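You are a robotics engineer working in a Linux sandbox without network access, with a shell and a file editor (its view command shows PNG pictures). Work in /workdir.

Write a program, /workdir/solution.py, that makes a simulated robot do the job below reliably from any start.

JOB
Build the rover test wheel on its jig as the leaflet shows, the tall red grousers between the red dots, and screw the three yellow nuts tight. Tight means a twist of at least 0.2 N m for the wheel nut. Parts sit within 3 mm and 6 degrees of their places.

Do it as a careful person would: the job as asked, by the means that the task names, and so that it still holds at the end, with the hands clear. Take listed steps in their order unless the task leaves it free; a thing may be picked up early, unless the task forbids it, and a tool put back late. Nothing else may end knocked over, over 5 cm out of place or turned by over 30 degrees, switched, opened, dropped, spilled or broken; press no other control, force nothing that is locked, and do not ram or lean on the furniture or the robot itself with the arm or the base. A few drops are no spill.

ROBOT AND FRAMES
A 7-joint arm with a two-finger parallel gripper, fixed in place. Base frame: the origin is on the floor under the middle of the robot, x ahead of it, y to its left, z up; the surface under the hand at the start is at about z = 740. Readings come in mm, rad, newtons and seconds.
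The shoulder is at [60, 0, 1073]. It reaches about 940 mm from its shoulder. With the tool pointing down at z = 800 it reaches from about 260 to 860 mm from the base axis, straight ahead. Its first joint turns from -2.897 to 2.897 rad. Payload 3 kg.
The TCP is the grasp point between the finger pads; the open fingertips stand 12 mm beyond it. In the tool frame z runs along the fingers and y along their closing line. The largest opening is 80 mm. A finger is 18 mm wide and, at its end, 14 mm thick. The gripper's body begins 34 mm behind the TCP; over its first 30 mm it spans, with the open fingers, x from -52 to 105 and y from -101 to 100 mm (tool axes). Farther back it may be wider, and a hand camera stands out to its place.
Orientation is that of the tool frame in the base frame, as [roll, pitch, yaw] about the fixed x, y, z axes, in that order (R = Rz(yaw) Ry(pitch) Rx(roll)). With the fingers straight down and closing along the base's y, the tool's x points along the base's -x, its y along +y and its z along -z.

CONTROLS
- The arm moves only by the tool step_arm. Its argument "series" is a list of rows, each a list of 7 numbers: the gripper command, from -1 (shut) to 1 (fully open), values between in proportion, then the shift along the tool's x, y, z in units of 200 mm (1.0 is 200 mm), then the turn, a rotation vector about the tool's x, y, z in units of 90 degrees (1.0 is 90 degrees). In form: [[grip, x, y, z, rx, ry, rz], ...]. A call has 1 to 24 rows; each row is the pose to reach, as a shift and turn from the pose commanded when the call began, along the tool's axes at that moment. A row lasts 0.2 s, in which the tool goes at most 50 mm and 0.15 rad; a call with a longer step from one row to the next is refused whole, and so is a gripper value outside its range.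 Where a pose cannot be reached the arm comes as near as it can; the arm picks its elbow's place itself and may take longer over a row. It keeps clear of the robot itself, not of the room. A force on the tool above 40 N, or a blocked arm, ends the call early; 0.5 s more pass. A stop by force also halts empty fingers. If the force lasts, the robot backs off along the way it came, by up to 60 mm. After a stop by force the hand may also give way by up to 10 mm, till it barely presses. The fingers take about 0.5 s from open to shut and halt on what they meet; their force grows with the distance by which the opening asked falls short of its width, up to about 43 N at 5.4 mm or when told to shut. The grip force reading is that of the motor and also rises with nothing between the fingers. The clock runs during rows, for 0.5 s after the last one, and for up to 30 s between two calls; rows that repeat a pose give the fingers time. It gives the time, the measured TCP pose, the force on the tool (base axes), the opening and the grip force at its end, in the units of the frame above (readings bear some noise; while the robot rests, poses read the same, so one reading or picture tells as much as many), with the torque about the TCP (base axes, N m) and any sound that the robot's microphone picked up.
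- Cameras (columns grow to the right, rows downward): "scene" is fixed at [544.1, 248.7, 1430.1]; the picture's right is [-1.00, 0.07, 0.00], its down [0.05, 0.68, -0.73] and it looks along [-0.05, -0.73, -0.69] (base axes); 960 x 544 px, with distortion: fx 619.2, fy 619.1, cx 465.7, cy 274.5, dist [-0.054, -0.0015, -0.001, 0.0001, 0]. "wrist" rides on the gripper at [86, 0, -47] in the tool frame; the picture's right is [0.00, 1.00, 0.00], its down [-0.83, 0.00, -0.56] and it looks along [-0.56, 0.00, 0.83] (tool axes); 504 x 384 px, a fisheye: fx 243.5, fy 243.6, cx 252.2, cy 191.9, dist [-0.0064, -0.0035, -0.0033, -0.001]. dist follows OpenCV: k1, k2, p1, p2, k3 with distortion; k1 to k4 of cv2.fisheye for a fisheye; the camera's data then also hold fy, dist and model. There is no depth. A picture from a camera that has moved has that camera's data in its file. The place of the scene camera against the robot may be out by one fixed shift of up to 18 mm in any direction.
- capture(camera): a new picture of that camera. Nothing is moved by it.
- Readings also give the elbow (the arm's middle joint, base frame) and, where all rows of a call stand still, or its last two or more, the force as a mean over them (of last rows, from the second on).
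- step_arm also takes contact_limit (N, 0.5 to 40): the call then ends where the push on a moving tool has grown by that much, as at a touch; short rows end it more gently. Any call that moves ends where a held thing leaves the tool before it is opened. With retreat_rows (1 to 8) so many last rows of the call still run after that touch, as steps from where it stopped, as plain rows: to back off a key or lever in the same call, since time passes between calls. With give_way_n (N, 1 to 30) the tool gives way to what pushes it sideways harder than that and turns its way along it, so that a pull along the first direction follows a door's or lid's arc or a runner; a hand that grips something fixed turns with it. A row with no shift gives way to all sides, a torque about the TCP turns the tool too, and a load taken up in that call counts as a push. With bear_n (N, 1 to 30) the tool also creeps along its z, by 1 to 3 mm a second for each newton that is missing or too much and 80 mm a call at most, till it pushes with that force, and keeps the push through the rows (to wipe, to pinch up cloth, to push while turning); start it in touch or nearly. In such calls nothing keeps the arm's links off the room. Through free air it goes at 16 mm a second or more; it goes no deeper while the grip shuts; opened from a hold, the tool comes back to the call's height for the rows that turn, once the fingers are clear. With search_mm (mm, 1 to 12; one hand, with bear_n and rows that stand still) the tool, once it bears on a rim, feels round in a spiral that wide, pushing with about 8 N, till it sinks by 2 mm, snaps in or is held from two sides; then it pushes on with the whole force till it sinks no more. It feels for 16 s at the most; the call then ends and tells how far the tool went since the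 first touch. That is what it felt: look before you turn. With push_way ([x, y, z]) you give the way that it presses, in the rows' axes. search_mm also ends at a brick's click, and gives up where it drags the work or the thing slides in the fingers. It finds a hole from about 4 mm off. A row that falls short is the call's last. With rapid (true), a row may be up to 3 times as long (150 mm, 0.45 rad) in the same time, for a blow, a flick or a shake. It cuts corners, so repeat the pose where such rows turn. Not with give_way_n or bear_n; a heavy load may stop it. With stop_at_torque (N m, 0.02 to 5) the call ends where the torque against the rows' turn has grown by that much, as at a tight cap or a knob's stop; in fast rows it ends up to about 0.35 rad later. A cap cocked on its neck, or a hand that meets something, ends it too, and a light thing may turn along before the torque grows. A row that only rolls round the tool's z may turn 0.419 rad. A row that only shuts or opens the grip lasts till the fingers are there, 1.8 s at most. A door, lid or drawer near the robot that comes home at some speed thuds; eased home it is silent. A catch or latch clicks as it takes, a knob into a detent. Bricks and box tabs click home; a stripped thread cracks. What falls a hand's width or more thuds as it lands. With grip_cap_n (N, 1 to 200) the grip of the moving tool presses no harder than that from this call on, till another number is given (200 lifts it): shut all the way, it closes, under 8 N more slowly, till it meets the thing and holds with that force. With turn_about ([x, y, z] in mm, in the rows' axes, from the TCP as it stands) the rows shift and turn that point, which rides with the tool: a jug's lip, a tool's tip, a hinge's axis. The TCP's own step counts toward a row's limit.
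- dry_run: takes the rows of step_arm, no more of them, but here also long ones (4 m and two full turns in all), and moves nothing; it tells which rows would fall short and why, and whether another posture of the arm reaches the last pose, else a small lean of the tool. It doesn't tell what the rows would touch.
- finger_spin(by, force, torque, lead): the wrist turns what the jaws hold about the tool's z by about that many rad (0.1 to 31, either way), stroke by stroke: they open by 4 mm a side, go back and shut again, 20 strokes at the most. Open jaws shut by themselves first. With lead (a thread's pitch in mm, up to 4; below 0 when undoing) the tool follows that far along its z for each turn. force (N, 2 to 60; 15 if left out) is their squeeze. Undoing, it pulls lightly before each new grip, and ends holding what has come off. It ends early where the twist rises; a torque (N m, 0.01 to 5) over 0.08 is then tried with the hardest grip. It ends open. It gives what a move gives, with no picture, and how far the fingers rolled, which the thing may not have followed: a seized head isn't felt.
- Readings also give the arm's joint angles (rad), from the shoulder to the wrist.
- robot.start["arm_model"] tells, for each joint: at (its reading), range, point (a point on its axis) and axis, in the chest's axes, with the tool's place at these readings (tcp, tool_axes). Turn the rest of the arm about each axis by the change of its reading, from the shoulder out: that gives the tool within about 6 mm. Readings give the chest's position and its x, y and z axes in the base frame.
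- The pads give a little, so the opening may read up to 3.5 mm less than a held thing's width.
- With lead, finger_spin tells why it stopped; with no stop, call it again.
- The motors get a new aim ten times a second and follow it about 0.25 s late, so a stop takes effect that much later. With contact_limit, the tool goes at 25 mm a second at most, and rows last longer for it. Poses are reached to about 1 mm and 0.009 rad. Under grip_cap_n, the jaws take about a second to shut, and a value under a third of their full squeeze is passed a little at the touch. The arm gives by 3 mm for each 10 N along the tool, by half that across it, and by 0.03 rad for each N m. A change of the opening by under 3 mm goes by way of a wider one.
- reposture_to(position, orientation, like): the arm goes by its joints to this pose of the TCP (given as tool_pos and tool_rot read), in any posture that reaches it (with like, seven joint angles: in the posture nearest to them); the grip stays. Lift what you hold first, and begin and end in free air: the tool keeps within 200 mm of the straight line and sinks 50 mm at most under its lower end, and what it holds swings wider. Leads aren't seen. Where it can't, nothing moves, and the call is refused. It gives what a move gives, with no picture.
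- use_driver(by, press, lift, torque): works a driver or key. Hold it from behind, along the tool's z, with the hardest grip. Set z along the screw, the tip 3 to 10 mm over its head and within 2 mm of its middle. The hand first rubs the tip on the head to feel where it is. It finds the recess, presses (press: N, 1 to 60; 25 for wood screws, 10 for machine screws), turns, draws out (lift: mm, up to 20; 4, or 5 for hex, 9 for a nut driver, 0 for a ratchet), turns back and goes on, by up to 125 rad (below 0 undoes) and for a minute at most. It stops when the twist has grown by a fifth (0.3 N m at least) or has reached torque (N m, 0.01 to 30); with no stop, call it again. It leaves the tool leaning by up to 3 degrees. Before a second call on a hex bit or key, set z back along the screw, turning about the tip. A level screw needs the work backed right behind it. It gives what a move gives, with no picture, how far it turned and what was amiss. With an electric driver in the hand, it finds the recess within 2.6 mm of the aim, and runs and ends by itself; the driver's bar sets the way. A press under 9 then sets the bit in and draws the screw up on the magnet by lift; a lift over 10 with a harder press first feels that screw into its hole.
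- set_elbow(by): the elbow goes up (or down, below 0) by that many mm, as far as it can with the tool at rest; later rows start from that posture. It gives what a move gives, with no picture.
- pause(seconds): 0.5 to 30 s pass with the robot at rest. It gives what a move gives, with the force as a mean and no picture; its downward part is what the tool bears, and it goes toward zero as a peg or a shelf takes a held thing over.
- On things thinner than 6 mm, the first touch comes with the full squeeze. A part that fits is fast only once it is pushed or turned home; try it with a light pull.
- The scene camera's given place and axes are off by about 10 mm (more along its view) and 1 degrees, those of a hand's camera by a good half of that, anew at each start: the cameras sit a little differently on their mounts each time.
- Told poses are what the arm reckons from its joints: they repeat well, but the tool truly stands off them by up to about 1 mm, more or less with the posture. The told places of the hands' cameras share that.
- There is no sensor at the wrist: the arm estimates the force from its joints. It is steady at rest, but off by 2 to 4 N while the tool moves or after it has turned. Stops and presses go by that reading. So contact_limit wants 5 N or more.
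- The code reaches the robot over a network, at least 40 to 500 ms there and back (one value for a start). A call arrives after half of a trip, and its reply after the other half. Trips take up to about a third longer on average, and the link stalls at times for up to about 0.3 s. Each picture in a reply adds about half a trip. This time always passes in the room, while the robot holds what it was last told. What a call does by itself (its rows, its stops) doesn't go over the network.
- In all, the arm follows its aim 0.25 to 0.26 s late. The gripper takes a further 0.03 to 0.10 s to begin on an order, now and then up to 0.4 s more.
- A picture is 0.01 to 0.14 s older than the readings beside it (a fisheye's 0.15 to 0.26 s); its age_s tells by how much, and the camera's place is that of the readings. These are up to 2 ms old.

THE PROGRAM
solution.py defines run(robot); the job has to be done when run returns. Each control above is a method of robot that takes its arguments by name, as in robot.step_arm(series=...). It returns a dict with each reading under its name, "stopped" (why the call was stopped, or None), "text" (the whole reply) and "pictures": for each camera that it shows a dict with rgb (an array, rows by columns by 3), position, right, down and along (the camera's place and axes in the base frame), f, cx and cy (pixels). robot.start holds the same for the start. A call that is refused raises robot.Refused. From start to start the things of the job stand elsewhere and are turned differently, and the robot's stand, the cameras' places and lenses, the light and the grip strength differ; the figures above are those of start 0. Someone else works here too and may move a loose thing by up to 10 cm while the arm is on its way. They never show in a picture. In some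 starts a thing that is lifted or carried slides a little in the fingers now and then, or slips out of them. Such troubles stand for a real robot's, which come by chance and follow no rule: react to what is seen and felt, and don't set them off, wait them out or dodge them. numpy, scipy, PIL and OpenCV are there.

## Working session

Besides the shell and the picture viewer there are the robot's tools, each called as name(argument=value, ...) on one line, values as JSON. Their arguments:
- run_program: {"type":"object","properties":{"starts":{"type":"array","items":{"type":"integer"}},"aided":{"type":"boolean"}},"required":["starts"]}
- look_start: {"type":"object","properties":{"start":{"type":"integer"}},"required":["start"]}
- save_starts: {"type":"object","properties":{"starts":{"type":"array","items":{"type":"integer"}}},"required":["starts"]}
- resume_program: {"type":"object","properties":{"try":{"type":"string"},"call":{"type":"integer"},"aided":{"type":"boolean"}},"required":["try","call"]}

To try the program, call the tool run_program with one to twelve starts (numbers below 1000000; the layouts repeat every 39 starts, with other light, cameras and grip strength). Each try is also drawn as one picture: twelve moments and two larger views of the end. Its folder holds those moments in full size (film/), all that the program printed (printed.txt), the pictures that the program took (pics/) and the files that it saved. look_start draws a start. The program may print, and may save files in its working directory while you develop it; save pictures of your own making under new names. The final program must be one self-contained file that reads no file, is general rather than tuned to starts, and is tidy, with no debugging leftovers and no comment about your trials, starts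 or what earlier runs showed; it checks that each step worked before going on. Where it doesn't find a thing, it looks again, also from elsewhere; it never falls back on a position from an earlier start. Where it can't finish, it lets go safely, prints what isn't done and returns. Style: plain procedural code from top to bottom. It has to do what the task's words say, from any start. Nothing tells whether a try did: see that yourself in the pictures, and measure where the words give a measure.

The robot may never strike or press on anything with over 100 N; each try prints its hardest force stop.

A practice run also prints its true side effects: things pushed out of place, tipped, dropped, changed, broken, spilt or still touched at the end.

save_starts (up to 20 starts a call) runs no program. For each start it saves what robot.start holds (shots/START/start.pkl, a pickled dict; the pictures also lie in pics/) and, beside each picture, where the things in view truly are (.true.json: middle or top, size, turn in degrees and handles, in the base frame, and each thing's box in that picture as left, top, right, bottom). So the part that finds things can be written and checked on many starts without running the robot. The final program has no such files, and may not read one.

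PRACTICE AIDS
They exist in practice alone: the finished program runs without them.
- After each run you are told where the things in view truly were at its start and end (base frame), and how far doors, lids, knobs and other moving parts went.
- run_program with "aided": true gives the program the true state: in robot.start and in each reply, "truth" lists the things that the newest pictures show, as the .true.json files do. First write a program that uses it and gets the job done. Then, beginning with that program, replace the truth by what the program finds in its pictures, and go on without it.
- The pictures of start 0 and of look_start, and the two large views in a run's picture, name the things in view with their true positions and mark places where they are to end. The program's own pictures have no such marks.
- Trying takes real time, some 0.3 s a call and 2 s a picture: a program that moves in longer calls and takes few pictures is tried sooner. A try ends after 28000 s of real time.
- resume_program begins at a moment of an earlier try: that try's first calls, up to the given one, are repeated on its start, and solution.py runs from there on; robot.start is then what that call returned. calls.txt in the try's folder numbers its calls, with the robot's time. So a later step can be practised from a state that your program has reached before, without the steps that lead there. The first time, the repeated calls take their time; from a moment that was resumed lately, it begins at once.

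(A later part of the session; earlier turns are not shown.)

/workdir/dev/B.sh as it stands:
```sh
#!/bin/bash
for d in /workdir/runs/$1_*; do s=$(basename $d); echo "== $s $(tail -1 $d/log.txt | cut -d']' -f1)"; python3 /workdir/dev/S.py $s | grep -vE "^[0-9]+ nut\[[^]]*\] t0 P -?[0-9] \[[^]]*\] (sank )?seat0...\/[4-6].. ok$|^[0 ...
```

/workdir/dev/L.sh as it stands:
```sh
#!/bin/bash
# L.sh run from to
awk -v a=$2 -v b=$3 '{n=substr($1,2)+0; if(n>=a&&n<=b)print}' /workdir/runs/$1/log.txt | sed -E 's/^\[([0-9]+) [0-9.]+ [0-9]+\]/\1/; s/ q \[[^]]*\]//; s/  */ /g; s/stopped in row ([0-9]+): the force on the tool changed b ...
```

```bash
cd /workdir && cp dev/solution_049.py solution.py; dev/B.sh 054 200 2>/dev/null | grep -vE "^plain"
```

```text
== 054_start52001 [847 2204.2 2408
61 tall[233 699 768] t0 P 7 [38 50 0 48 637] PRACTICE LOST T:tall[174 557 762] t180 leads0.02 leads0.00 leads0.08 leads0.58 close[175 557 761] t0 p0 q0.56
131 tall[175 557 761] t0 P 1 [3 16 -0 141 484] PRACTICE LOST T:tall[172 558 762] t180 leads0.61 close[173 557 762] t0 p0 q0.54
216 low[224 628 768] t0 P 5 [26 38 0 -130 566] conf0.45/0.36 PRACTICE LOST T:low [146 560 744] t90 leads0.56 close[147 560 742] t90 p9 q0.55
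246 low[147 560 742] t90 P- P- P 9 [45 58 0 -30 498] 
262 low[26 506 743] t90 P- P 19 [26 38 -25 -16 372] T:low [25 507 744] t90
278 low[26 506 762] t180 P 0 [3 16 0 128 418] T:low [25 506 762] t0 ok
300 low[218 559 768] t0 P -0 [3 16 -0 -39 510] PRACTICE LOST T:low [176 668 762] t0 leads0.55 close[177 668 762] t0 p-0 q0.41
330 low[177 668 762] t0 P- P- P- P- P- P -0 [3 16 -0 -35 650] PRACTICE LOST T:low [262 669 759] t90 leads0.58 close[262 669 758] t90 p-90 q0.62
360 low[262 669 758] t90 P- P- P- P 2 [3 16 0 139 635]
377 low[26 506 753] t90 P 12 [3 16 -25 -15 367] T:low [25 508 753] t90
393 low[177 668 762] t0 P- P- P- P- P- P 0 [3 16 0 -141 428] T:low [26 507 762] t180 ok
412 low[177 668 762] t0 P- P- P- P- P- P 0 [3 16 -0 -36 584] ok
431 low[177 668 762] t0 P- P- P- P- P- P -0 [3 16 0 -31 663] ok
450 low[177 668 762] t0 P- P- P- P- P- P -0 [3 16 0 -28 535] ok
471 low[177 668 762] t0 P- P- P- P- P- P -2 [99 38 -30 74 652] DRAG hold 0.03 *0.14[0 -0 -7 0] 0.14 0.15 0.05 LOST T:low [-120 603 762] t0 leads0.52 close[-119 602 762] t0 p-0 q0.43
504 low[-119 602 762] t0 P 2 [3 16 0 -109 552] SLIP516 LOST T:low [-77 603 744] t90 leads0.64 close[-77 602 742] t90 p9 q0.53
539 low[-77 602 742] t90 P- P 17 [26 38 45 36 549]
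556 low[-94 566 762] t180 P 2 [3 16 0 -63 516] T:low [-95 568 762] t0 ok
659 nut[269 472 758] t0 P -0 [25 38 0 21 438] PRACTICE LOST leads0.64 close[266 472 758] t0 p0 q0.45
== 054_start52003 [276 759.3 845
59 tall[569 578 767] t0 P -0 [3 16 0 -54 691] PRACTICE LOST T:tall[399 695 759] t90 leads0.55 close[399 695 758] t90 p90 q0.48
92 tall[399 695 758] t90 P- P- P- P- P- P 6 [99 58 -0 143 709] DRAG LOST T:tall[392 674 749] t93 leads0.58 close[392 673 748] t86 p20 q0.59
120 tall[392 673 748] t86 P- P- P- P- P- P 6 [88 80 8 -43 692 -46 39] DRAG2 REACH SHORT LOST T:tall[391 681 748] t90 T:keep[255 757 748] t0 leads0.53 close[391 681 747] t90 p21 q0.61
149 tall[391 681 747] t90 P- P- P- P- P- P 6 [88 80 8 -28 679 -46 39] DRAG2 REACH SHORT LOST T:tall[379 695 748] t90 leads0.57 close[380 694 747] t90 p20 q0.64
176 tall[380 694 747] t90 P- P- P- P- P- P 8 [99 72 -0 141 709] DRAG LOST T:tall[393 672 750] t85 leads0.54 close[394 671 749] t95 p21 q0.58
204 tall[394 671 749] t95 P- P- P- P- P- P 0 [3 16 0 -50 555] PRACTICE LOST T:tall[480 467 768] t0 leads0.53 close[480 466 767] t0 p-0 q0.53
235 tall[394 671 750] t95 P- P- P- P- P- P 7 [38 50 0 -124 545] hold 0.33 *0.67[0 0 9 -2] 0.53 0.67 0.67 ok
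254 tall[394 671 750] t95 P- P- P- P- P- P 0 [3 16 0 -46 621] ok
274 tall[394 671 750] t95 P- P- P- P- P- 
== 054_start52008 [743 1708.0 1838
40 rim[265 -323 764] t0 P 0 [17 30 0 -10 334] conf0.47/0.01 LOST leads0.82 close[190 -370 764] t0 p-0 q0.84
84 tall[417 -680 767] t0 P -0 [3 16 0 -24 689] PRACTICE LOST T:tall[439 -616 743] t90 leads0.62 close[439 -616 743] t90 p6 q0.58
117 tall[439 -616 743] t90 P- P- P 10 [38 50 10 -110 670] 
134 tall[430 -311 743] t90 P- P 18 [38 50 -25 115 508] T:tall[430 -311 743] t90
152 tall[279 -639 767] t0 P 1 [3 16 0 -15 597] T:tall[432 -311 762] t180 PRACTICE LOST T:tall[289 -491 762] t0 leads0.57 close[289 -491 762] t0 p-0 q0.61
238 low[306 -595 768] t0 P 5 [26 38 0 72 561] PRACTICE LOST T:low [228 -363 753] t90 leads0.60 close[140 -789 745] t91 p-1 q0.16 leads0.47 close[228 -363 753] t90 p-90 q0.69
296 low[228 -363 753] t90 P 12 [3 16 -25 129 434] seat0.36/0.9
315 low[359 -636 768] t0 P 5 [26 38 -0 69 619] PRACTICE LOST T:low [335 -601 768] t0 leads0.63 close[335 -600 768] t0 p-0 q0.59
345 low[335 -600 768] t0 P 2 [3 16 5 -77 601] PRACTICE LOST T:low [338 -595 768] t0 leads0.63 close[338 -594 768] t0 p0 q0.58
489 nut[263 -555 758] t0 P 2 [25 38 5 -97 523] PRACTICE LOST T:whee[313 -549 752] t90 leads0.33 close[313 -549 752] t90 p90 q0.48
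519 nut[313 -549 752] t90 P- P- P- P- P- P -1 [99 43 30 -109 573] DRAG T:whee[217 -595 759] t0 T:whee[191 -629 759] t0 hold 0.14 0.15 *0.41[0 0 -1 0] 0.16 0.23 LOST T:whee[189 -451 752] t90 leads0.56 
550 nut[189 -451 752] t91 P 10 [25 38 -25 36 382] ok seat0.47/3.8 ok
== 054_start52011 [468 1346.3 1484
22 flange[874 97 751] t0 P 7 [28 40 15 94 702] SLIP32 LOST T:hub [851 79 752] t0 leads0.85 close[851 78 751] t0 p0 q0.89
95 tall[776 -44 768] t0 P 7 [38 50 0 46 634] PRACTICE LOST T:tall[588 -28 749] t90 leads0.65 close[589 -28 749] t88 p7 q0.58
125 tall[589 -28 749] t88 P- P- P 6 [45 58 0 -52 440] conf0.47/0.39
141 tall[558 124 743] t90 P- P 17 [38 50 45 39 437] T:tall[557 124 743] t90
157 tall[643 -98 767] t0 P -0 [3 16 -0 -37 514] T:tall[538 144 762] t180 PRACTICE LOST T:low [703 -43 768] t4 leads0.54 leads0.15 leads0.20 leads0.09 leads0.53 leads0.00 leads0.07 leads0.42 close[650 
325 tall[538 144 762] t180 P -0 [3 16 0 -35 424] ok leads0.00 leads0.19 leads0.00 leads0.15 leads0.17 leads0.10 leads0.00 leads0.08 leads0.40 close[649 -306 756] t90 p60 q0.26 leads0.31 close[651 -301
```

```bash
cd /workdir && cp -r src src_054; dev/L.sh 054_start52003 92 101 170 | grep -v "plan.*None"; echo; dev/L.sh 054_start52003 121 130 330 | grep -v "plan.*None"; echo; dev/L.sh 054_start52003 150 157 330 | grep -v "plan.*None"; echo; dev/L.sh 054_start52003 177 184 170 | grep -v "plan.*None"; grep -E "^\[(12[3-7]) " runs/054_start52003/log.txt | grep -o " q \[[^]]*\]"
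```

```text
92 close tall [399.12 694.74 757.69] yaw 51.0 tilt 90.0 q 0.48 pitch 90
92 found tall [399.12 694.74 757.69] yaw 51.0 tilt 90.0 q 0.48
92 ===== ['tall [399.12 694.74 757.69] yaw 51.0 tilt 90.0 q 0.00']
92 plan tall [399.12 694.74 758.75] yaw 51.0 tilt 90.0 q 0.00 cost 6.2 [ 99. 58. -0. 143. 709.]
92 DRAG
93 . [413.9 696.4 867.8] F [0.2 -1.2 -0.5] op 58.0 0.1 
94 . [403.1 709.6 838.7] F [-1.0 -1.3 -2.2] op 58.0 0.1 
95 . [403.5 709.6 774.1] F [-0.6 -0.1 1.0] op 58.0 0.1 
96 . [403.5 710.2 759.3] F [-0.3 -0.2 -1.6] op 58.0 0.0 
97 . [403.6 710.2 759.4] F [0.3 -0.5 -0.6] op 0.0 21.1 
98 . [402.7 709.5 838.7] F [-0.2 0.4 -0.9] op 0.0 20.9 
98 LOST tall [398.29 694.05 838.15] yaw 50.9 tilt 90.0 q 0.00
99 . [402.7 709.5 838.6] F [-0.1 0.0 -1.4] op 58.0 0.1 
99 LOST tall [398.29 694.05 838.15] yaw 50.9 tilt 90.0 q 0.00
100 . [402.8 710.0 888.3] F [0.5 1.2 0.2] op 58.0 0.1 
101 . [399.0 698.3 915.7] F [1.6 1.6 -0.2] op 80.0 0.1 

121 . [340.7 715.5 864.3] F [1.4 0.6 0.8] op 80.0 0.1 
122 . [330.7 728.6 847.5] F [2.1 0.1 1.3] op 80.0 0.0 
123 . [324.9 704.1 789.4] F [-0.9 -1.3 0.0] op 80.0 0.1 
124 . [323.8 697.9 776.1] F [-0.4 2.3 -1.1] op 80.0 0.0 
125 . [323.1 697.5 770.6] F [0.6 0.4 -0.9] op 80.0 0.0 TOUCH r10 
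126 . [276.4 735.1 767.7] F [-1.3 -0.4 1.0] op 80.0 0.1 
127 . [276.2 735.4 775.3] F [-0.5 0.0 0.0] op 80.0 0.1 
128 . [278.3 743.7 797.1] F [1.2 -1.4 0.0] op 80.0 0.0 {'out of reach approached as far as the arm can': 'row 6 (row 6: the arm is stretched; short by 5.0 mm and 0.0 rad)'}
128 LOST tall [346.42 711.75 749.25] yaw 34.5 tilt 86.4 q 0.00
129 . [342.8 711.8 916.4] F [1.7 0.0 -0.5] op 80.0 0.1 
130 . [342.8 711.8 916.5] F [2.0 -0.1 -0.2] op 80.0 0.0 

150 . [318.3 721.1 849.8] F [0.3 -1.3 0.6] op 80.0 0.0 
151 . [318.8 694.2 790.2] F [0.0 0.4 -1.5] op 80.0 0.1 
152 . [318.3 687.9 776.7] F [1.1 0.5 1.9] op 80.0 0.1 
153 . [318.2 687.8 770.9] F [-1.0 -0.9 1.9] op 80.0 0.1 
154 . [272.3 725.6 767.6] F [0.4 1.1 -0.1] op 80.0 0.1 
155 . [272.3 725.8 776.0] F [-0.3 -1.3 -2.0] op 80.0 0.0 
156 . [270.8 749.5 830.0] F [-2.0 1.2 0.5] op 80.0 0.0 {'out of reach approached as far as the arm can': 'row 13 (row 13: the arm is stretched; short by 6.0 mm and 0.0 rad)'}
156 LOST tall [345.15 719.16 748.24] yaw 41.8 tilt 90.5 q 0.00
157 . [341.6 718.6 916.9] F [0.2 -1.2 0.8] op 80.0 0.1 

177 . [394.5 707.4 868.5] F [-1.4 1.3 -0.1] op 72.0 0.0 
178 . [386.4 717.7 834.4] F [0.8 1.6 0.3] op 72.0 0.1 
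179 . [386.1 717.7 768.4] F [0.3 -1.0 0.3] op 72.0 0.1 
180 . [386.2 717.2 753.8] F [-1.4 0.6 -1.1] op 72.0 0.1 
181 . [386.2 717.1 753.7] F [-1.5 0.4 -1.2] op 0.0 23.3 
182 . [385.5 718.0 833.0] F [1.0 -0.6 1.2] op 0.0 23.2 
182 LOST tall [378.9 695.08 827.11] yaw 35.8 tilt 90.1 q 0.00
183 . [385.5 718.0 832.9] F [1.2 -0.3 0.5] op 71.8 0.1 
183 LOST tall [378.9 695.08 827.11] yaw 35.8 tilt 90.1 q 0.00
184 . [385.5 717.6 882.9] F [0.9 -1.0 -1.1] op 71.8 0.0 
 q [ 1.2  1.1  0.   1.  -0.   1.2 -0.1]
 q [ 1.2  1.1  0.   1.  -0.   1.1 -0.1]
 q [ 1.2  1.1  0.   1.  -0.   1.1 -0.1]
 q [ 1.3  1.3  0.   0.7 -0.   1.3 -0. ]
 q [ 1.3  1.3  0.   0.7 -0.   1.3 -0. ]
```

```bash
cd /workdir && ls && ls src dev && wc -l src/* && cat src/60_plan*
```

```text
dev
lay.py
lay2.py
pics
runs
shots
solution.py
src
src_019
src_022
src_027
src_029
src_036
src_049
src_054
start0
v
dev:
B.sh
F.sh
L.sh
S.py
base0.py
base1.py
build.py
cal.pkl
cam0.py
cases.pkl
cases.py
cases2.pkl
cases3.pkl
cases3.py
debug.py
ed.py
layouts.pkl
lib.py
m52001.png
mkres.py
mont.py
slips.py
slotview.png
slotview.py
solution_037.py
solution_048.py
solution_049.py
starts160.pkl
t1.py
t10.py
t11.py
t12.py
t13.py
t14.py
t15.py
t16.py
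t17.py
t18.py
t19.py
t2.py
t20.py
t21.py
t22.py
t23.py
t24.py
t25.py
t26.py
t27.py
t28.py
t29.py
t3.py
t30.py
t31.py
t32.py
t33.py
t34.py
t35.py
t36.py
t37.py
t38.py
t39.py
t4.py
t40.py
t41.py
t5.py
t6.py
t7.py
t8.py
t9.py
tt.py
x_dragtest.py
x_drop.py
x_drop2.py
x_drop3.py
x_drop4.py
x_dry.py
x_dry2.py
x_flip.py
x_pole.py
x_quick.py
x_res.py
x_rub.py
x_survey.py
x_torque.py
x_touch.py
x_unf.py

src:
10_head.py
20_models.py
30_vision.py
35_calibration.py
40_arm.py
50_stock.py
60_plan.py
70_handling.py
75_nuts.py
80_run.py
  102 src/10_head.py
  175 src/20_models.py
  287 src/30_vision.py
   48 src/35_calibration.py
  167 src/40_arm.py
  145 src/50_stock.py
  280 src/60_plan.py
  247 src/70_handling.py
   30 src/75_nuts.py
  212 src/80_run.py
 1693 total
# ---------------------------------------------------------------- choosing grips and places

def grouser_grips(length):
    """By the blade, from back to tip, and, for one that lies, from end to end or across the back."""
    return ([((23, 0, 40), heading(90), 3, 0), ((23, 0, 40), heading(-90), 3, 2.5)]
            + [((length / 2, 0, z), heading(a), length, dislike)
               for a in (0, 180) for z, dislike in ((44, 4), (37, 4.5), (22.5, 5))]
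            + [((x, 0, 22.5), (0, 0, side), 45, 4) for side in (-1, 1) for x in (4, length - 7)]
            + [((0, 0, 40), (0, side, 0), 9.6, 9) for side in (-1, 1)])


# Each grip: point for the TCP, closing line, width, and how little it is liked.
GRIPS = {
    "flange": [((0, 0, 23), heading(a), 27.5, 0) for a in range(0, 120, 15)],
    "rim": [((-51.7, 0, 46), heading(a), 16.7, 0) for a in (0, 180)],
    "keeper": [((0, 0, 19.2), heading(a), 25, 0) for a in range(0, 120, 15)],
    "nut": [((0, 0, 26), heading(0), 25, 0), ((0, 0, 20), heading(0), 25, 1)],
    **{kind: grouser_grips(length) for kind, length in LENGTH.items()},
}
# The way from the first touch to the seat, and how much of it a part may slide down by itself.
DEPTH = {"flange": STUD_TOP - FLANGE_SEAT, "rim": STUD_TOP - RIM_SEAT, "keeper": STUD_TOP - KEEPER_SEAT,
         "nut": STUD_TOP - NUT_SEAT, "tall": 45.0, "low": 45.0}
SLIDE = {"flange": 50, "rim": 20, "keeper": 6, "nut": THREAD, "tall": 33, "low": 33}
PLAY = 13.0                 # the fingers open this much wider than the grip, or half of it where room is short
FINGERS = skin_of(hand_solids(0.1)[:6], 2.5)
BODY = skin_of(hand_solids(0.1)[6:], 7)
WRIST = skin_of([("tube", 0, 0, 0, 70, -70, -70)], 8)


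def is_on_jig(kind, pose):
    return norm((middle_of(kind, pose) - jig_pose()[:3, 3])[:2]) < 75


def height_maps(things):
    """Heights of the table and the things on a 1 mm grid about the jig, widened by several margins."""
    heights = np.full((1200, 1200), TABLE, np.float32)
    for thing in things:
        points = apply(thing["pose"], MODELS[thing["kind"]]["skin"])
        column, row = np.clip(points[:, :2] - jig_pose()[:2, 3] + 600.5, 0, 1199).astype(int).T
        np.maximum.at(heights, (row, column), points[:, 2].astype(np.float32))
    return {margin: cv2.dilate(heights, cv2.getStructuringElement(cv2.MORPH_ELLIPSE, (2 * margin + 1,) * 2))
            for margin in (1, 4, 12)}


def cells_at(grid, points):
    return pixels_at(grid, points[:, :2] - jig_pose()[:2, 3] + 600)


def depth_in(heights, points):
    return (cells_at(heights, points) - points[:, 2]).max()


def finger_points(tool, opening):
    return apply(tool, FINGERS + np.sign(FINGERS) * [0, opening / 2, 0])


def rise_of(tool, opening, maps, margins=(1, 4)):
    """How much higher the hand has to be to clear everything."""
    return max(depth_in(maps[margins[0]], finger_points(tool, opening)) + 0.5,
               depth_in(maps[margins[1]], apply(tool, BODY)) + 3, depth_in(maps[12], WRIST + wrist_of(tool)))


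def strain_of(tool, slack=0):
    """How little the arm likes a pose."""
    numbers, stretch = tool_numbers(tool), stretch_of(tool)
    lean = np.degrees(norm(numbers[3:6]))
    if stretch > 715 + slack or lean > 66 + slack:
        return np.inf
    outward = np.degrees(np.arcsin(tool[:3, 2] @ heading(azimuth_of(tool[:3, 3]))))
    return (lean / 10 + max(0, abs(numbers[7]) - 135 + lean) / 12 + max(0, stretch - 695) / 8
            + max(0, outward - (stretch - 350) / 7) / 10)


def seats_for(kind):
    """The places on the wheel that still lack a part of the kind."""
    if kind in LENGTH:
        seats = [rim["pose"] @ frame(yaw=a) @ frame(SLOT_BACK, 0, SLOT_FLOOR) for rim in things_of("rim")
                 for a in range(0, 360, 40) if (a % 120 == 0) == (kind == "tall")]
    elif kind == "nut":
        seats = [jig_pose() @ frame(yaw=a) @ frame(STUD_RADIUS, 0, NUT_SEAT) for a in (0, 120, 240)]
    else:
        seats = [jig_pose() @ frame(z=STUD_TOP - DEPTH[kind])]
    return [seat for seat in seats if not any(
        not is_loose(thing) and misfit(kind, thing["seat"], seat)[0] < 15 for thing in things_of(kind))]


def seat_near(kind, pose):
    return min((twin for seat in seats_for(kind) for twin in twins(kind, seat)),
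               key=lambda twin: norm(step_between(twin, pose) * [1, 1, 1, 30, 30, 30]))


def room_map(maps, height):
    """Distance of each cell from anything that is at least that high."""
    return cv2.distanceTransform((maps[1] < TABLE + height).astype(np.uint8), cv2.DIST_L2, 3)


def awkwardness(spots, maps):
    """How hard it is for the hand to work at these places of the table."""
    reach = np.maximum(0, abs(norm((spots - SHOULDER)[:, :2], axis=1) - 560) - 90)
    tried = sum(100 * (norm((spots - place)[:, :2], axis=1) < 50) for place in state["cramped"])
    room, headroom = (cells_at(room_map(maps, height), spots) for height in (2, 30))
    return reach + tried - np.minimum(room, 60) - np.minimum(headroom, 130)


def free_spots(thing, maps):
    """Three roomy places of the table between the things of the job, not too far from the thing."""
    grid = jig_pose()[:3, 3] + [(x, y, 0) for x, y in itertools.product(range(-300, 301, 20), repeat=2)]
    grid = grid[cells_at(room_map(maps, 2), grid) > MODELS[thing["kind"]]["size"]]
    spots = []
    for spot in grid[np.argsort(awkwardness(grid, maps) + norm(grid - thing["pose"][:3, 3], axis=1) / 10)]:
        if cv2.pointPolygonTest(state["ground"], spot[:2], False) > 0 and all(norm(spot - s) > 35 for s in spots):
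            spots.append(spot)
    return spots[:3]


def places_for(thing, rests, maps):
    """For each of these ways for the thing to rest, a list of such poses on the table."""
    kind, spots = thing["kind"], free_spots(thing, maps)
    rests = [shifted(rest, *-middle_of(kind, rest)[:2], -apply(rest, MODELS[kind]["hull"])[:, 2].min())
             for rest in rests]
    return [[frame(*spot[:2], TABLE, yaw) @ rest for spot in spots for yaw in range(0, 360, 30)] for rest in rests]


def plan_put(kind, hold, opening, goals, maps, slack=0, bound=np.inf, via=()):
    """Cost and goal for a thing that has the pose hold in the tool frame; no goal if none is cheaper than bound."""
    best = bound, None
    if not goals:
        return best
    fall = SLIDE[kind] if is_on_jig(kind, goals[0]) else 15 * (tilt_of(goals[0]) > 60)
    turns = sorted(twins(kind, np.eye(4)), key=lambda turn: (goals[0] @ turn @ inv(hold))[2, 2])
    poses = [goal @ turn for goal in goals for turn in (turns if is_on_jig(kind, goal) else turns[:1])]
    strains = [strain_of(pose @ inv(hold), slack) for pose in poses]
    for strain, pose in sorted(zip(strains, poses), key=lambda pair: pair[0]):
        if strain >= best[0]:
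            break
        rise = max(0.0, rise_of(pose @ inv(hold), opening, maps))
        if rise <= fall + slack and strain + rise / 10 < best[0]:
            if can_reach(*via, pose @ inv(hold)):
                best = strain + rise / 10 - 0.2, pose
            elif via and not can_reach(*via):
                break
    return best


def grips_on(thing):
    """Cost, tool pose and width of each way to take the thing, the likeliest first."""
    kind, grips = thing["kind"], []
    for pose in twins(kind, thing["pose"]):
        for point, direction, width, dislike in GRIPS[kind]:
            across = pose[:3, :3] @ direction
            if abs(across[2]) > 0.35 or kind in LENGTH and pose[2, 2] < -0.7:
                continue
            if abs(across[2]) < 0.2 and tilt_of(pose) > 60:
                across = unit(across * [1, 1, 0])
            down = unit(across * across[2] - [0, 0, 1])
            upright = frame(*apply(pose, point)[0])
            upright[:3, :3] = np.column_stack([np.cross(across, down), across, down])
            detour = norm(step_between(state["aim"], upright)[3:]) / 10
            for lean in range(-50, 51, 5):
                tool = upright @ frame(pitch=lean)
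                grips.append((dislike + detour + strain_of(tool), tool, width))
    return sorted(grips, key=lambda grip: grip[0])


def bites(kind, hold, width):
    """Whether both pads get hold of the thing, and nothing else of the hand meets it."""
    points = apply(hold, MODELS[kind]["skin"])
    x, y, z = points.T
    y = y[(abs(x) < 8.3) & (z < 11.3) & (abs(y) < width / 2 + 20)]
    return len(y) and abs(np.ptp(y) - width) < 1.5 and distance_to(hand_solids(width)[6:], points[::5]).min() > 2


def plan_pick(thing, goals, maps):
    """Tool pose, width and opening of the best grip by which the thing can be brought to a goal, or None."""
    kind, best_cost, best = thing["kind"], np.inf, None
    shallowest = 5 if any(is_on_jig(kind, goal) for goal in goals) else 20
    for (cost, tool, width), play in itertools.product(grips_on(thing), (PLAY, PLAY / 2)):
        if cost >= best_cost:
            break
        rise = max(0.0, rise_of(tool, width + play, maps))
        tool = shifted(tool, z=rise)
        hold = inv(tool) @ thing["pose"]
        sideways = tool[:3, :3].T @ unit(tool[:3, 0] * [1, 1, 0])
        if rise <= shallowest and all(bites(kind, shifted(hold, *slip * sideways), width) for slip in (-3, 3)):
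            cost += rise / 3 + (PLAY - play) / 4 + np.clip(rise_of(tool, width + play, maps, (4, 12)), 0, 1)
            strain, goal = plan_put(kind, hold, width + play, goals, maps, bound=best_cost - cost, via=[tool])
            if goal is not None:
                best_cost, best = cost + strain, (tool, width, width + play)
    note("plan", desc(thing), "cost %.1f" % best_cost, best and np.array([*best[1:], np.degrees(np.arcsin(best[0][2, 0])), tool_numbers(best[0])[7], stretch_of(best[0])]).round())  #D
    return best


def points_near(place, things):
    points = np.vstack([apply(thing["pose"], MODELS[thing["kind"]]["skin"][::7]) for thing in things])
    return points[norm(points - place, axis=1) < 280]


def is_clear(tool, shift, opening, points):
    """Whether the hand misses the points all along a shift."""
    return all(distance_to(hand_solids(opening), apply(inv(tool), points - share * shift)).min() > 1
               for share in np.linspace(0, 1, 9))


def way_in(tool, opening, maps, points):
    """The pose in free air from which the hand can come to this one, if need be under the wheel; or None."""
    back = -80 * unit(tool[:3, 2] * [1, 1, 0.3])
    outside = shifted(tool, *back)
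    if (strain_of(tool) < np.inf and rise_of(outside, opening, maps, (4, 4)) < 0
            and is_clear(tool, back, opening, points) and can_reach(outside, tool)):
        return outside
    return None


def plan_snatch(thing, maps):
    """Tool pose, the pose to come from, and the opening to take hold of a thing anyhow; or None."""
    middle = middle_of(thing["kind"], thing["pose"])
    skin, around = apply(thing["pose"], MODELS[thing["kind"]]["skin"]), points_near(middle, state["things"])
    grips = []
    for yaw, lean, short, rise in itertools.product(
            range(0, 360, 15), range(-30, 46, 15), range(-24, 25, 8), (0, 4, 9)):
        tool = frame(*middle, yaw) @ frame(short) @ DOWN @ frame(pitch=lean)
        width = 2 * abs(apply(inv(tool), skin)[:, 1]).max()
        opening = min(width + PLAY, 80)
        tips = finger_points(tool, opening)[::5]
        tool = shifted(tool, z=rise + max(0, (level_at(tips) + 1.5 - tips[:, 2]).max()))
        x, _, z = apply(inv(tool), skin).T
        bite = ((abs(x) < 8) & (z < 10)).mean()
        if bite > 0.03 and width < 84:
            grips.append((strain_of(tool) + opening / 10 - 30 * min(bite, 0.3), tool, opening))
    for _, tool, opening in sorted(grips, key=lambda grip: grip[0]):
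        outside = way_in(tool, opening, maps, around)
        if outside is not None:
            note("plan", desc(thing), "cost %.1f" % _, np.array([99, opening, np.degrees(np.arcsin(tool[2, 0])), tool_numbers(tool)[7], stretch_of(tool)]).round())  #D
            return tool, outside, opening
    return None


def plan_drag(thing, maps):
    """Tool pose with a fingertip just over a thing, the pose to come from, the opening,
    and the shift that draws the thing toward the open table; or None."""
    middle, own = middle_of(thing["kind"], thing["pose"]), height_maps([thing])[1]
    body, around = apply(thing["pose"], MODELS[thing["kind"]]["body"]), points_near(middle, all_but(thing))
    shifts = np.array([60 * heading(angle) for angle in range(0, 360, 20)])
    swept = body + shifts[:, None, None] * np.linspace(0.1, 1, 10)[:, None, None]
    blocked = sum((distance_to(MODELS[other["kind"]]["solids"], apply(inv(other["pose"]), swept)) < 0).mean((1, 2))
                  for other in all_but(thing))
    shifts = shifts[np.argsort(awkwardness(middle + shifts, maps) + 2000 * blocked)[:4]]
    hull = apply(thing["pose"], MODELS[thing["kind"]]["hull"])
    spots = [hull[np.argsort(hull @ heading(angle))[:len(hull) // 12]].mean(0) for angle in range(0, 360, 45)]
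    spots += [0.6 * spot + 0.4 * middle for spot in spots[::2]]
    touches = []
    for spot, yaw, lean, (opening, side) in itertools.product(
            spots, range(0, 360, 15), (-40, -20, -8, 0, 8, 20, 40), ((0, 0), (80, -47), (80, 47))):
        tool = frame(*spot, yaw) @ DOWN @ frame(pitch=lean) @ frame(0, side, -12)
        touches.append((strain_of(tool) + opening / 40 + norm(spot - middle) / 10, tool, opening))
    for cost, tool, opening in sorted(touches, key=lambda touch: touch[0]):
        tool = shifted(tool, z=depth_in(own, finger_points(tool, opening)))
        if cost == np.inf or not is_clear(tool, np.zeros(3), opening, around[::10]):
            continue
        shift = next((shift for shift in shifts if is_clear(tool, shift, opening, around)
                      and strain_of(shifted(tool, *shift)) < np.inf), None)
        outside = None if shift is None else way_in(shifted(tool, z=5), opening, maps, around)
        if outside is not None:
            note("plan", desc(thing), "cost %.1f" % cost, np.array([88, opening, np.degrees(np.arcsin(tool[2, 0])), tool_numbers(tool)[7], stretch_of(tool), *shift[:2]]).round())  #D
            return shifted(tool, z=5), outside, opening, shift
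    return None


def plan_scoop(thing, maps):
    """Like plan_snatch, for a flange that stands on its knob: the hand leans far enough to turn it over
    afterwards, and pushes the open fingers onto the disc, which is a little too wide for them."""
    if thing["kind"] == "flange" and tilt_of(thing["pose"]) > 170:
        top = thing["pose"][:3, 3]
        tools = [frame(*top, yaw) @ frame(20, 0, -4.5) @ DOWN @ frame(pitch=50) for yaw in range(0, 360, 10)]
        for tool in sorted(tools, key=strain_of):
            outside = way_in(tool, 80, maps, points_near(top, all_but(thing)))
            if outside is not None:
                note("TURN")  #D
                return tool, outside, 80
    return None
```

```bash
cd /workdir && cat src/50_stock* src/70_handling*
```

```text
# ---------------------------------------------------------------- finding the things
# state["things"] lists all that is known, each as a dict with kind, pose and seat;
# seat is None till the thing is part of the wheel.

FAINT, FOUND, SURE = 0.24, 0.3, 0.45        # qualities of a fit: worth a look, good enough, beyond doubt


def things_of(kind):
    return [thing for thing in state["things"] if thing["kind"] == kind]


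def all_but(thing):
    return [other for other in state["things"] if other is not thing]


def is_loose(thing):
    return thing["seat"] is None


def jig_pose():
    return things_of("jig")[0]["pose"]


def missing(kind):
    return COUNT.get(kind, 1) - len(things_of(kind))


def views_of(kind, pose, views):
    """The three nearest of the views that show the place."""
    body = apply(pose, MODELS[kind]["body"])
    shares = [pixels_at(view["free"], project(view, body)).mean() for view in views]
    showing = [view for view, share in zip(views, shares) if share >= 0.7 * max(shares)]
    return sorted(showing, key=lambda view: norm(view["camera"][:3, 3] - body.mean(0)))[:3]


def fit_resting(kind, pose, views, others, effort=300):
    """Fits a thing that rests near the given pose, and finds how its holes and dots are turned."""
    views = views_of(kind, pose, views)
    reach = spread(4, 4, 0.3, 0.1, 0.1, min(300 / MODELS[kind]["size"], 12))
    if kind == "nut" and abs(pose[2, 2]) > 0.99:
        reach[5] = 0
    found = fit(kind, pose, views, reach, others, effort=effort)
    if MODELS[kind]["turn"] == 120:
        poses = np.array([found["pose"] @ frame(yaw=yaw) for yaw in range(-60, 60)])
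        pose = poses[quick_score(kind, poses, views, marks_only=True).argmax()]
        found = fit(kind, pose, views, reach, others, effort=0)
    return found


def level_at(points):
    """Height of what a thing rests on at these points: the table, the board or the foot of the jig."""
    gaps = [distance_to(MODELS[plate["kind"]]["solids"], apply(inv(plate["pose"]), points) * [1, 1, 0] + [0, 0, 3])
            for plate in things_of("board") + things_of("jig")]
    return TABLE + 6 * (np.min(gaps, axis=0) < -2)


def gap_under(kind, pose):
    points = apply(pose, MODELS[kind]["hull"])
    return (points[:, 2] - level_at(points)).min()


def fit_leaning(kind, pose, views, others):
    """Like fit_resting, but the thing may be propped up by something."""
    flat = fit_resting(kind, pose, views, others, effort=60)
    pose = fit(kind, flat["pose"], views, spread(2, 2, 4, 9, 9, 4), others, effort=100)["pose"]
    gap = gap_under(kind, pose)
    propped = fit_resting(kind, shifted(pose, z=-gap if gap < 2 else 0), views, others, effort=0)
    is_flat = gap_under(kind, flat["pose"]) > -2.5 and flat["quality"] > 0.85 * propped["quality"]
    return flat if is_flat else propped


def overlaps(thing, other):
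    body = apply(inv(other["pose"]) @ thing["pose"], MODELS[thing["kind"]]["body"])
    return other["kind"] != "clip" and (distance_to(MODELS[other["kind"]]["solids"], body) < 0).mean() > 0.25


def is_new(found, quality):
    return found["quality"] > quality and not any(overlaps(found, other) for other in state["things"])


def add_best(kind, fits):
    """Takes the best of the fits into the known things, as long as things of the kind are missing."""
    for found in sorted(fits, key=lambda found: -found["quality"]):
        if missing(kind) and found["kind"] == kind and is_new(found, FOUND):
            state["things"].append(dict(kind=kind, pose=found["pose"], seat=None))
            note("found", desc(found))  #D


def search(kind, views, centre, radius):
    """Looks for the missing things of a kind, upright on the table or on the board."""
    if not missing(kind):
        return
    poses = [pose for height in ((0, 6) if MODELS[kind]["size"] < 40 else (0,)) for pose in
             sweep(kind, shifted(MODELS[kind]["rests"][0], z=height), views, centre, radius, missing(kind) + 1)
             if kind not in COUNT or level_at(middle_of(kind, pose))[0] == TABLE + height]
    add_best(kind, [fit_resting(kind, pose, views, state["things"]) for pose in poses])


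def search_clips(views):
    """Looks for grousers in the clips of the parts board."""
    for board in things_of("board"):
        ways = [pose @ np.array(CLIPS) for pose in twins("board", board["pose"])]
        clips = max(ways, key=lambda poses: sum(quick_score(kind, poses, views).sum() for kind in LENGTH))
        state["things"] += [dict(kind="clip", pose=pose, seat=None) for pose in clips]
        fits = [best_of(fit_resting(kind, pose, views, state["things"]) for kind in LENGTH) for pose in clips]
        for kind in LENGTH:
            add_best(kind, fits)


def blanked(view, kind):
    """The view without the edges and the colour of those known things that might pass for one of the kind."""
    colour, known = MODELS[kind]["colour"], np.zeros(view["free"].shape, np.uint8)
    for thing in state["things"] if colour == "black" else things_of(kind):
        points = MODELS[thing["kind"]]["skin"]
        if thing["kind"] in ("jig", "board", "flange", "rim", "keeper"):
            points = visible_edges(thing["kind"], thing["pose"], view["camera"][:3, 3], all_but(thing))[0]
        places = project(view, apply(thing["pose"], points))
        column, row = np.clip(places + 0.5, 0, np.array(known.shape[::-1]) - 1).astype(int).T
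        known[row, column] = 1
    rest = 1 - cv2.dilate(known, np.ones((5, 5), np.uint8))
    tint = {colour: colour_map(view, colour) * rest} if colour else {}
    return dict(view, field=view["field"] * rest[..., None], **tint)


def turned_round(kind, pose):
    middle = frame(*middle_of(kind, pose))
    return middle @ frame(yaw=180) @ inv(middle) @ pose


def scour(kind, views, centre, radius, likely):
    """Fits, the best first, of an unknown thing that lies any way up within radius of centre
    (low down, or on top of the wheel, as centre is) or stands in one of the likely poses."""
    fits = [fit_resting(kind, pose, views, state["things"], effort=0)
            for pose in likely if norm((middle_of(kind, pose) - centre)[:2]) < radius]
    views = [blanked(view, kind) for view in views]
    poses = []
    for rest in MODELS[kind]["rests"]:
        aloft = centre[2] - TABLE - middle_of(kind, rest)[2] + np.arange(-12, 13, 6)
        for height in (0, 6) if centre[2] < TABLE + 60 else aloft:
            poses += sweep(kind, shifted(rest, z=height), views, centre, radius, 3 if radius > 30 else 2)
    poses += [turned_round(kind, pose) for pose in poses]
    poses = np.array([fit(kind, pose, views, spread(5, 5, 0, 0, 0, 8), effort=40)["pose"] for pose in poses])
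    poses = poses[np.argsort(-quick_score(kind, poses, views))[:8]]
    fits += [fit_leaning(kind, pose, views, state["things"]) for pose in poses]
    return sorted(map(scrutinised, fits), key=lambda found: -found["quality"])
# ---------------------------------------------------------------- handling the parts
# state["held"] is the thing in the fingers, state["hold"] its pose in the tool frame,
# state["width"] its width there and state["loose"] the opening that frees it.

def way_to(goal):
    """Poses from here to the goal, all within reach; a grouser is led round the wheel, not over it."""
    way = [state["aim"], goal]
    if is_near(*way, 60, 20):
        return way
    berth = 100 if state["held"] and state["held"]["kind"] in LENGTH else 0
    for _ in range(3):
        for k in range(len(way) - 1, 0, -1):
            pose = tool_from((tool_numbers(way[k - 1]) + tool_numbers(way[k])) / 2)
            outward = (pose - jig_pose())[:2, 3]
            way.insert(k, shifted(pose, *unit(outward) * max(0, berth - norm(outward))))
    return [way[0]] + [drawn_in(pose, 715) for pose in way[1:-1]] + [goal]


def travel(goal):
    """Goes up, across and down to the pose, no higher than it takes to clear all that is known."""
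    held = state["held"]
    maps = height_maps(all_but(held))
    way = way_to(goal)
    top = max(TABLE + 75, state["aim"][2, 3], goal[2, 3])
    for pose in path_through(way, 12):
        top = max(top, pose[2, 3] + rise_of(pose, max(state["opening"], state["grip"]), maps, (12, 12)) + 8)
        if held:
            load = apply(pose @ state["hold"], MODELS[held["kind"]]["skin"][::7])
            top = max(top, pose[2, 3] + depth_in(maps[12], load) + 12)
    way = [shifted(pose, z=top - pose[2, 3]) for pose in way]
    return move(way[0], *way, goal, stride=35, turn=0.148, rest=1)


def straighten_arm():
    """Brings the elbow back up when it has swung far to one side."""
    if abs(state["joints"][2]) > 0.7:
        numbers = tool_numbers(state["aim"]) * [1, 1, 0, 0, 0, 0, 1, 0.7] + [0, 0, TABLE + 230, 0, 0, 0, 0, 0]
        if travel(drawn_in(tool_from(numbers), 650)):
            reposture(state["aim"])


def forget(thing):
    """Strikes off a thing that is no longer where it was, so that it is looked for there."""
    state["things"], state["lost"] = all_but(thing), middle_of(thing["kind"], thing["pose"])
    note("LOST", desc(thing))  #D


def confirm(thing, views):
    """Fits a loose thing anew where it was last seen, and forgets it if the last view shows that it is gone.
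    Tells whether it is still there."""
    kind, others, eye = thing["kind"], all_but(thing), views[-1]["camera"][:3, 3]
    if len(visible_edges(kind, thing["pose"], eye, others)[0]) < 0.55 * len(visible_edges(kind, thing["pose"], eye)[0]):
        note("HIDDEN")  #D
        return True
    stayed = fit(kind, thing["pose"], views, spread(1, 1, 0.3, 0.1, 0.1, 1.5), others, effort=0)
    moved = fit_resting(kind, thing["pose"], views, others)
    found = moved if moved["quality"] > 1.2 * stayed["quality"] or MODELS[kind]["marks"] else stayed
    last = fit(kind, found["pose"], views[-1:], spread(0.3, 0.3, 0.3, 0, 0, 0), others, effort=0)
    note("confirm", desc(found), np.round([stayed["quality"], moved["quality"], last["quality"]], 2), deg(step_between(thing["pose"], found["pose"]))[[0, 1, 2, 5]], deg(step_between(stayed["pose"], moved["pose"]))[[0, 1, 2, 5]])  #D
    if last["quality"] < FAINT:
        print(f"A {NAMES[kind]} is no longer where it was seen.")
        forget(thing)
        return False
    thing["pose"] = found["pose"]
    return True


def pick_up(thing, tool, width, opening):
    """Takes a loose thing by the planned grip, with two looks on the way down. Tells whether it is held."""
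    planned, hold = thing["pose"], inv(tool) @ thing["pose"]
    state.update(grip=opening, misses=state["misses"] + 1)
    if not travel(shifted(tool, z=75)):
        return False
    lies_flat = thing["kind"] in LENGTH and abs(planned[2, 1]) > 0.9
    views = []
    for height, stride in ((28, 5), (-2, 2) if lies_flat else (0, 4)):
        views.append(look())
        if not confirm(thing, views) or not is_near(thing["pose"], planned, 8, 8):
            return False
        tool = thing["pose"] @ inv(hold)
        ease_to(shifted(tool, z=height), 7, stride)
    note("at grip", deg(step_between(tool, state["tool"])))  #D
    if is_near(state["tool"], tool, 3.5, 3):
        if lies_flat:
            relieve()
        set_grip(0)
        if abs(state["opening"] - width + 0.6) < 1.7:
            x, _, z = step_between(state["tool"], tool)[:3]
            state.update(held=thing, width=width, loose=opening, hold=shifted(hold, x, 0, z), misses=0)
            return True
        set_grip(opening)
    forget(thing)
    return False


def is_holding():
    return state["opening"] > state["width"] / 3


def gauge_hold(view):
    """Measures how the held thing sits in the fingers: as it was taken, slid down, askew, tilted or dangling."""
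    kind, tool = state["held"]["kind"], view["tool"]
    plumb = tool @ frame(pitch=np.degrees(np.arctan2(-tool[2, 0], -tool[2, 2])))
    guesses = ((spread(0.8, 0.5, 0.8, 0.7, 1.5, 0.7), 0, 1.7), (spread(0.8, 0.5, 12, 0.7, 3, 0.7), 200, 1.4),
               (spread(3, 0.5, 3, 1, 2, 20), 200, 1.1), (spread(7, 0.5, 10, 1, 20, 1), 300, 1.0),
               (spread(15, 0.5, 25, 1, 45, 1), 1500, 0.85))
    fits = [(fit(kind, tool @ state["hold"], [view], reach, pivot=plumb, effort=effort), odds)
            for reach, effort, odds in guesses]
    caution = 0.6 if state["opening"] < 5 else 1.0      # shut fingers hide less, so the picture counts for more
    found = max(fits, key=lambda pair: pair[0]["quality"] * pair[1] ** caution)[0]
    note("hold", *["%s%.2f %s" % ("*" * (f is found), f["quality"], deg(f["step"])[[0, 1, 2, 4]].round(1)) for f, _ in fits])  #D
    state["hold"] = inv(tool) @ found["pose"]


def let_go():
    """Opens the fingers; a thing that has left them before is lost."""
    thing, state["held"] = state["held"], None
    thing["pose"] = state["tool"] @ state["hold"]
    if not is_holding():
        print(f"A {NAMES[thing['kind']]} has slipped out of the fingers.")
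        forget(thing)
    set_grip(state["loose"])


def refit_rim(view):
    """The rim has a little play on the studs."""
    rim = things_of("rim")[0]
    found = fit("rim", rim["pose"], [view], spread(0.5, 0.5, 0.1, 0.05, 0.05, 0.7), all_but(rim), effort=0)
    note("rim", "%.2f" % found["quality"], deg(found["step"])[[0, 1, 5]])  #D
    if found["quality"] > FOUND:
        rim["pose"] = found["pose"]


def feel_for_hole():
    reply = send(np.zeros((2, 6)), bear_n=5, search_mm=3, push_way=(-state["aim"][2, :3]).tolist())
    return "sank" in (reply["stopped"] or "")


def push_in(tool, depth, rise):
    """Lowers the held part from over its seat, where the hand would have the pose tool, till it is
    rise over it. Where it meets an edge, it feels for the hole. Tells whether it went in."""
    def height():
        return state["tool"][2, 3] - tool[2, 3]

    enough = max(rise + 3, depth / 2)
    ease_to(shifted(tool, z=depth + 4), 8)
    note("over", deg(step_between(shifted(tool, z=depth + 4), state["tool"])), "rise %.1f" % rise)  #D
    is_free = is_holding() and ease_to(shifted(tool, z=max(depth - 8, rise)), 7)
    for _ in range(3):
        if not is_holding() or not is_free and (height() < enough or not feel_for_hole()) or height() < rise + 1.5:
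            break
        is_free = move(shifted(state["aim"], z=rise - height()), stride=5, contact_limit=14)
    note("in", (state["tool"] - tool)[:3, 3].round(2))  #D
    return height() < enough and norm((state["tool"] - tool)[:2, 3]) < 6


def insert():
    """Brings the held part to its seat, as far down as the hand can go with it. Tells whether it went in."""
    thing, kind = state["held"], state["held"]["kind"]
    maps = height_maps(all_but(thing))
    seat = plan_put(kind, state["hold"], state["loose"], seats_for(kind), maps, slack=3)[1]
    for _ in range(4):
        if seat is None or not travel(shifted(seat @ inv(state["hold"]), z=DEPTH[kind] + 16)):
            break
        view = look()
        if not is_holding():
            break
        gauge_hold(view)
        if kind in LENGTH:
            thing["pose"] = state["tool"] @ state["hold"]
            refit_rim(view)
            seat = seat_near(kind, seat)
        tool = seat @ inv(state["hold"])
        if is_near(state["aim"], shifted(tool, z=DEPTH[kind] + 16), 9, 4):
            if push_in(tool, DEPTH[kind], max(THREAD * (kind == "nut"), rise_of(tool, state["loose"], maps))):
                return True
            note("BLOCKED")  #D
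            state["lost"] = seat[:3, 3]
            ease_to(shifted(state["tool"], z=tool[2, 3] + DEPTH[kind] + 6 - state["tool"][2, 3]), 30)
    return False


def set_down(choices):
    """Puts the held thing down in a pose from the first list of choices that serves, else right where it is."""
    thing = state["held"]
    maps = height_maps(all_but(thing))
    for goals in choices:
        goal = plan_put(thing["kind"], state["hold"], state["loose"], goals, maps, slack=3)[1] if is_holding() else None
        if goal is not None and travel(shifted(goal @ inv(state["hold"]), z=25)):
            gauge_hold(look())
            tool = goal @ inv(state["hold"])
            if strain_of(tool, 8) < np.inf:
                ease_to(shifted(tool, z=max(rise_of(tool, state["loose"], maps) - 2, -1.5)), 6, 2)
                relieve()
                let_go()
                thing["pose"] = goal
                return
    if is_holding():
        ease_to(shifted(state["aim"], z=TABLE - state["aim"][2, 3]), 6, 2)
    let_go()


def lift_hand():
    move(shifted(state["aim"], z=50), stride=15)


def snatch(thing):
    """Takes hold of a thing anyhow and leaves it on the open table, to be looked at afresh; a flange that
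    stood on its knob is tipped over its edge there. Tells whether there was a way to try."""
    maps = height_maps(all_but(thing))
    scoop, state["misses"] = plan_scoop(thing, maps), 0
    grip = scoop or plan_snatch(thing, maps)
    if not grip:
        return False
    tool, outside, state["grip"] = grip
    state["cramped"].append(tool[:3, 3])
    note("DRAG")  #D
    if travel(outside):
        ease_to(tool, 7, 3)
        state.update(held=thing, width=3, loose=state["grip"], hold=inv(state["tool"]) @ thing["pose"])
        set_grip(0)
        ease_to(outside, 25)
        turned = [DOWN @ frame(pitch=lean) @ state["hold"] for lean in (-65, -58) if scoop]
        set_down(places_for(thing, turned + [thing["pose"]], maps))
        forget(thing)
        lift_hand()
    return True


def drag(thing):
    """Draws a thing that can't be gripped where it is along under a fingertip, to be looked at afresh.
    Tells whether there was a way to try."""
    touch, state["misses"] = plan_drag(thing, height_maps(all_but(thing))), 0
    if not touch:
        return False
    tool, outside, state["grip"], shift = touch
    note("DRAG2")  #D
    if travel(outside):
        if ease_to(tool, 7, 3):
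            ease_to(shifted(tool, z=-8), 5, 1)
            pressing = shifted(tool, z=state["tool"][2, 3] - tool[2, 3] - 2.5)
            move(pressing, shifted(pressing, *shift), stride=4, contact_limit=20)
        ease_to(shifted(state["tool"], z=8), 25)
        ease_to(shifted(state["aim"], *(outside - tool)[:3, 3]), 12)
        thing["pose"] = shifted(thing["pose"], *shift)
        forget(thing)
    return True
```

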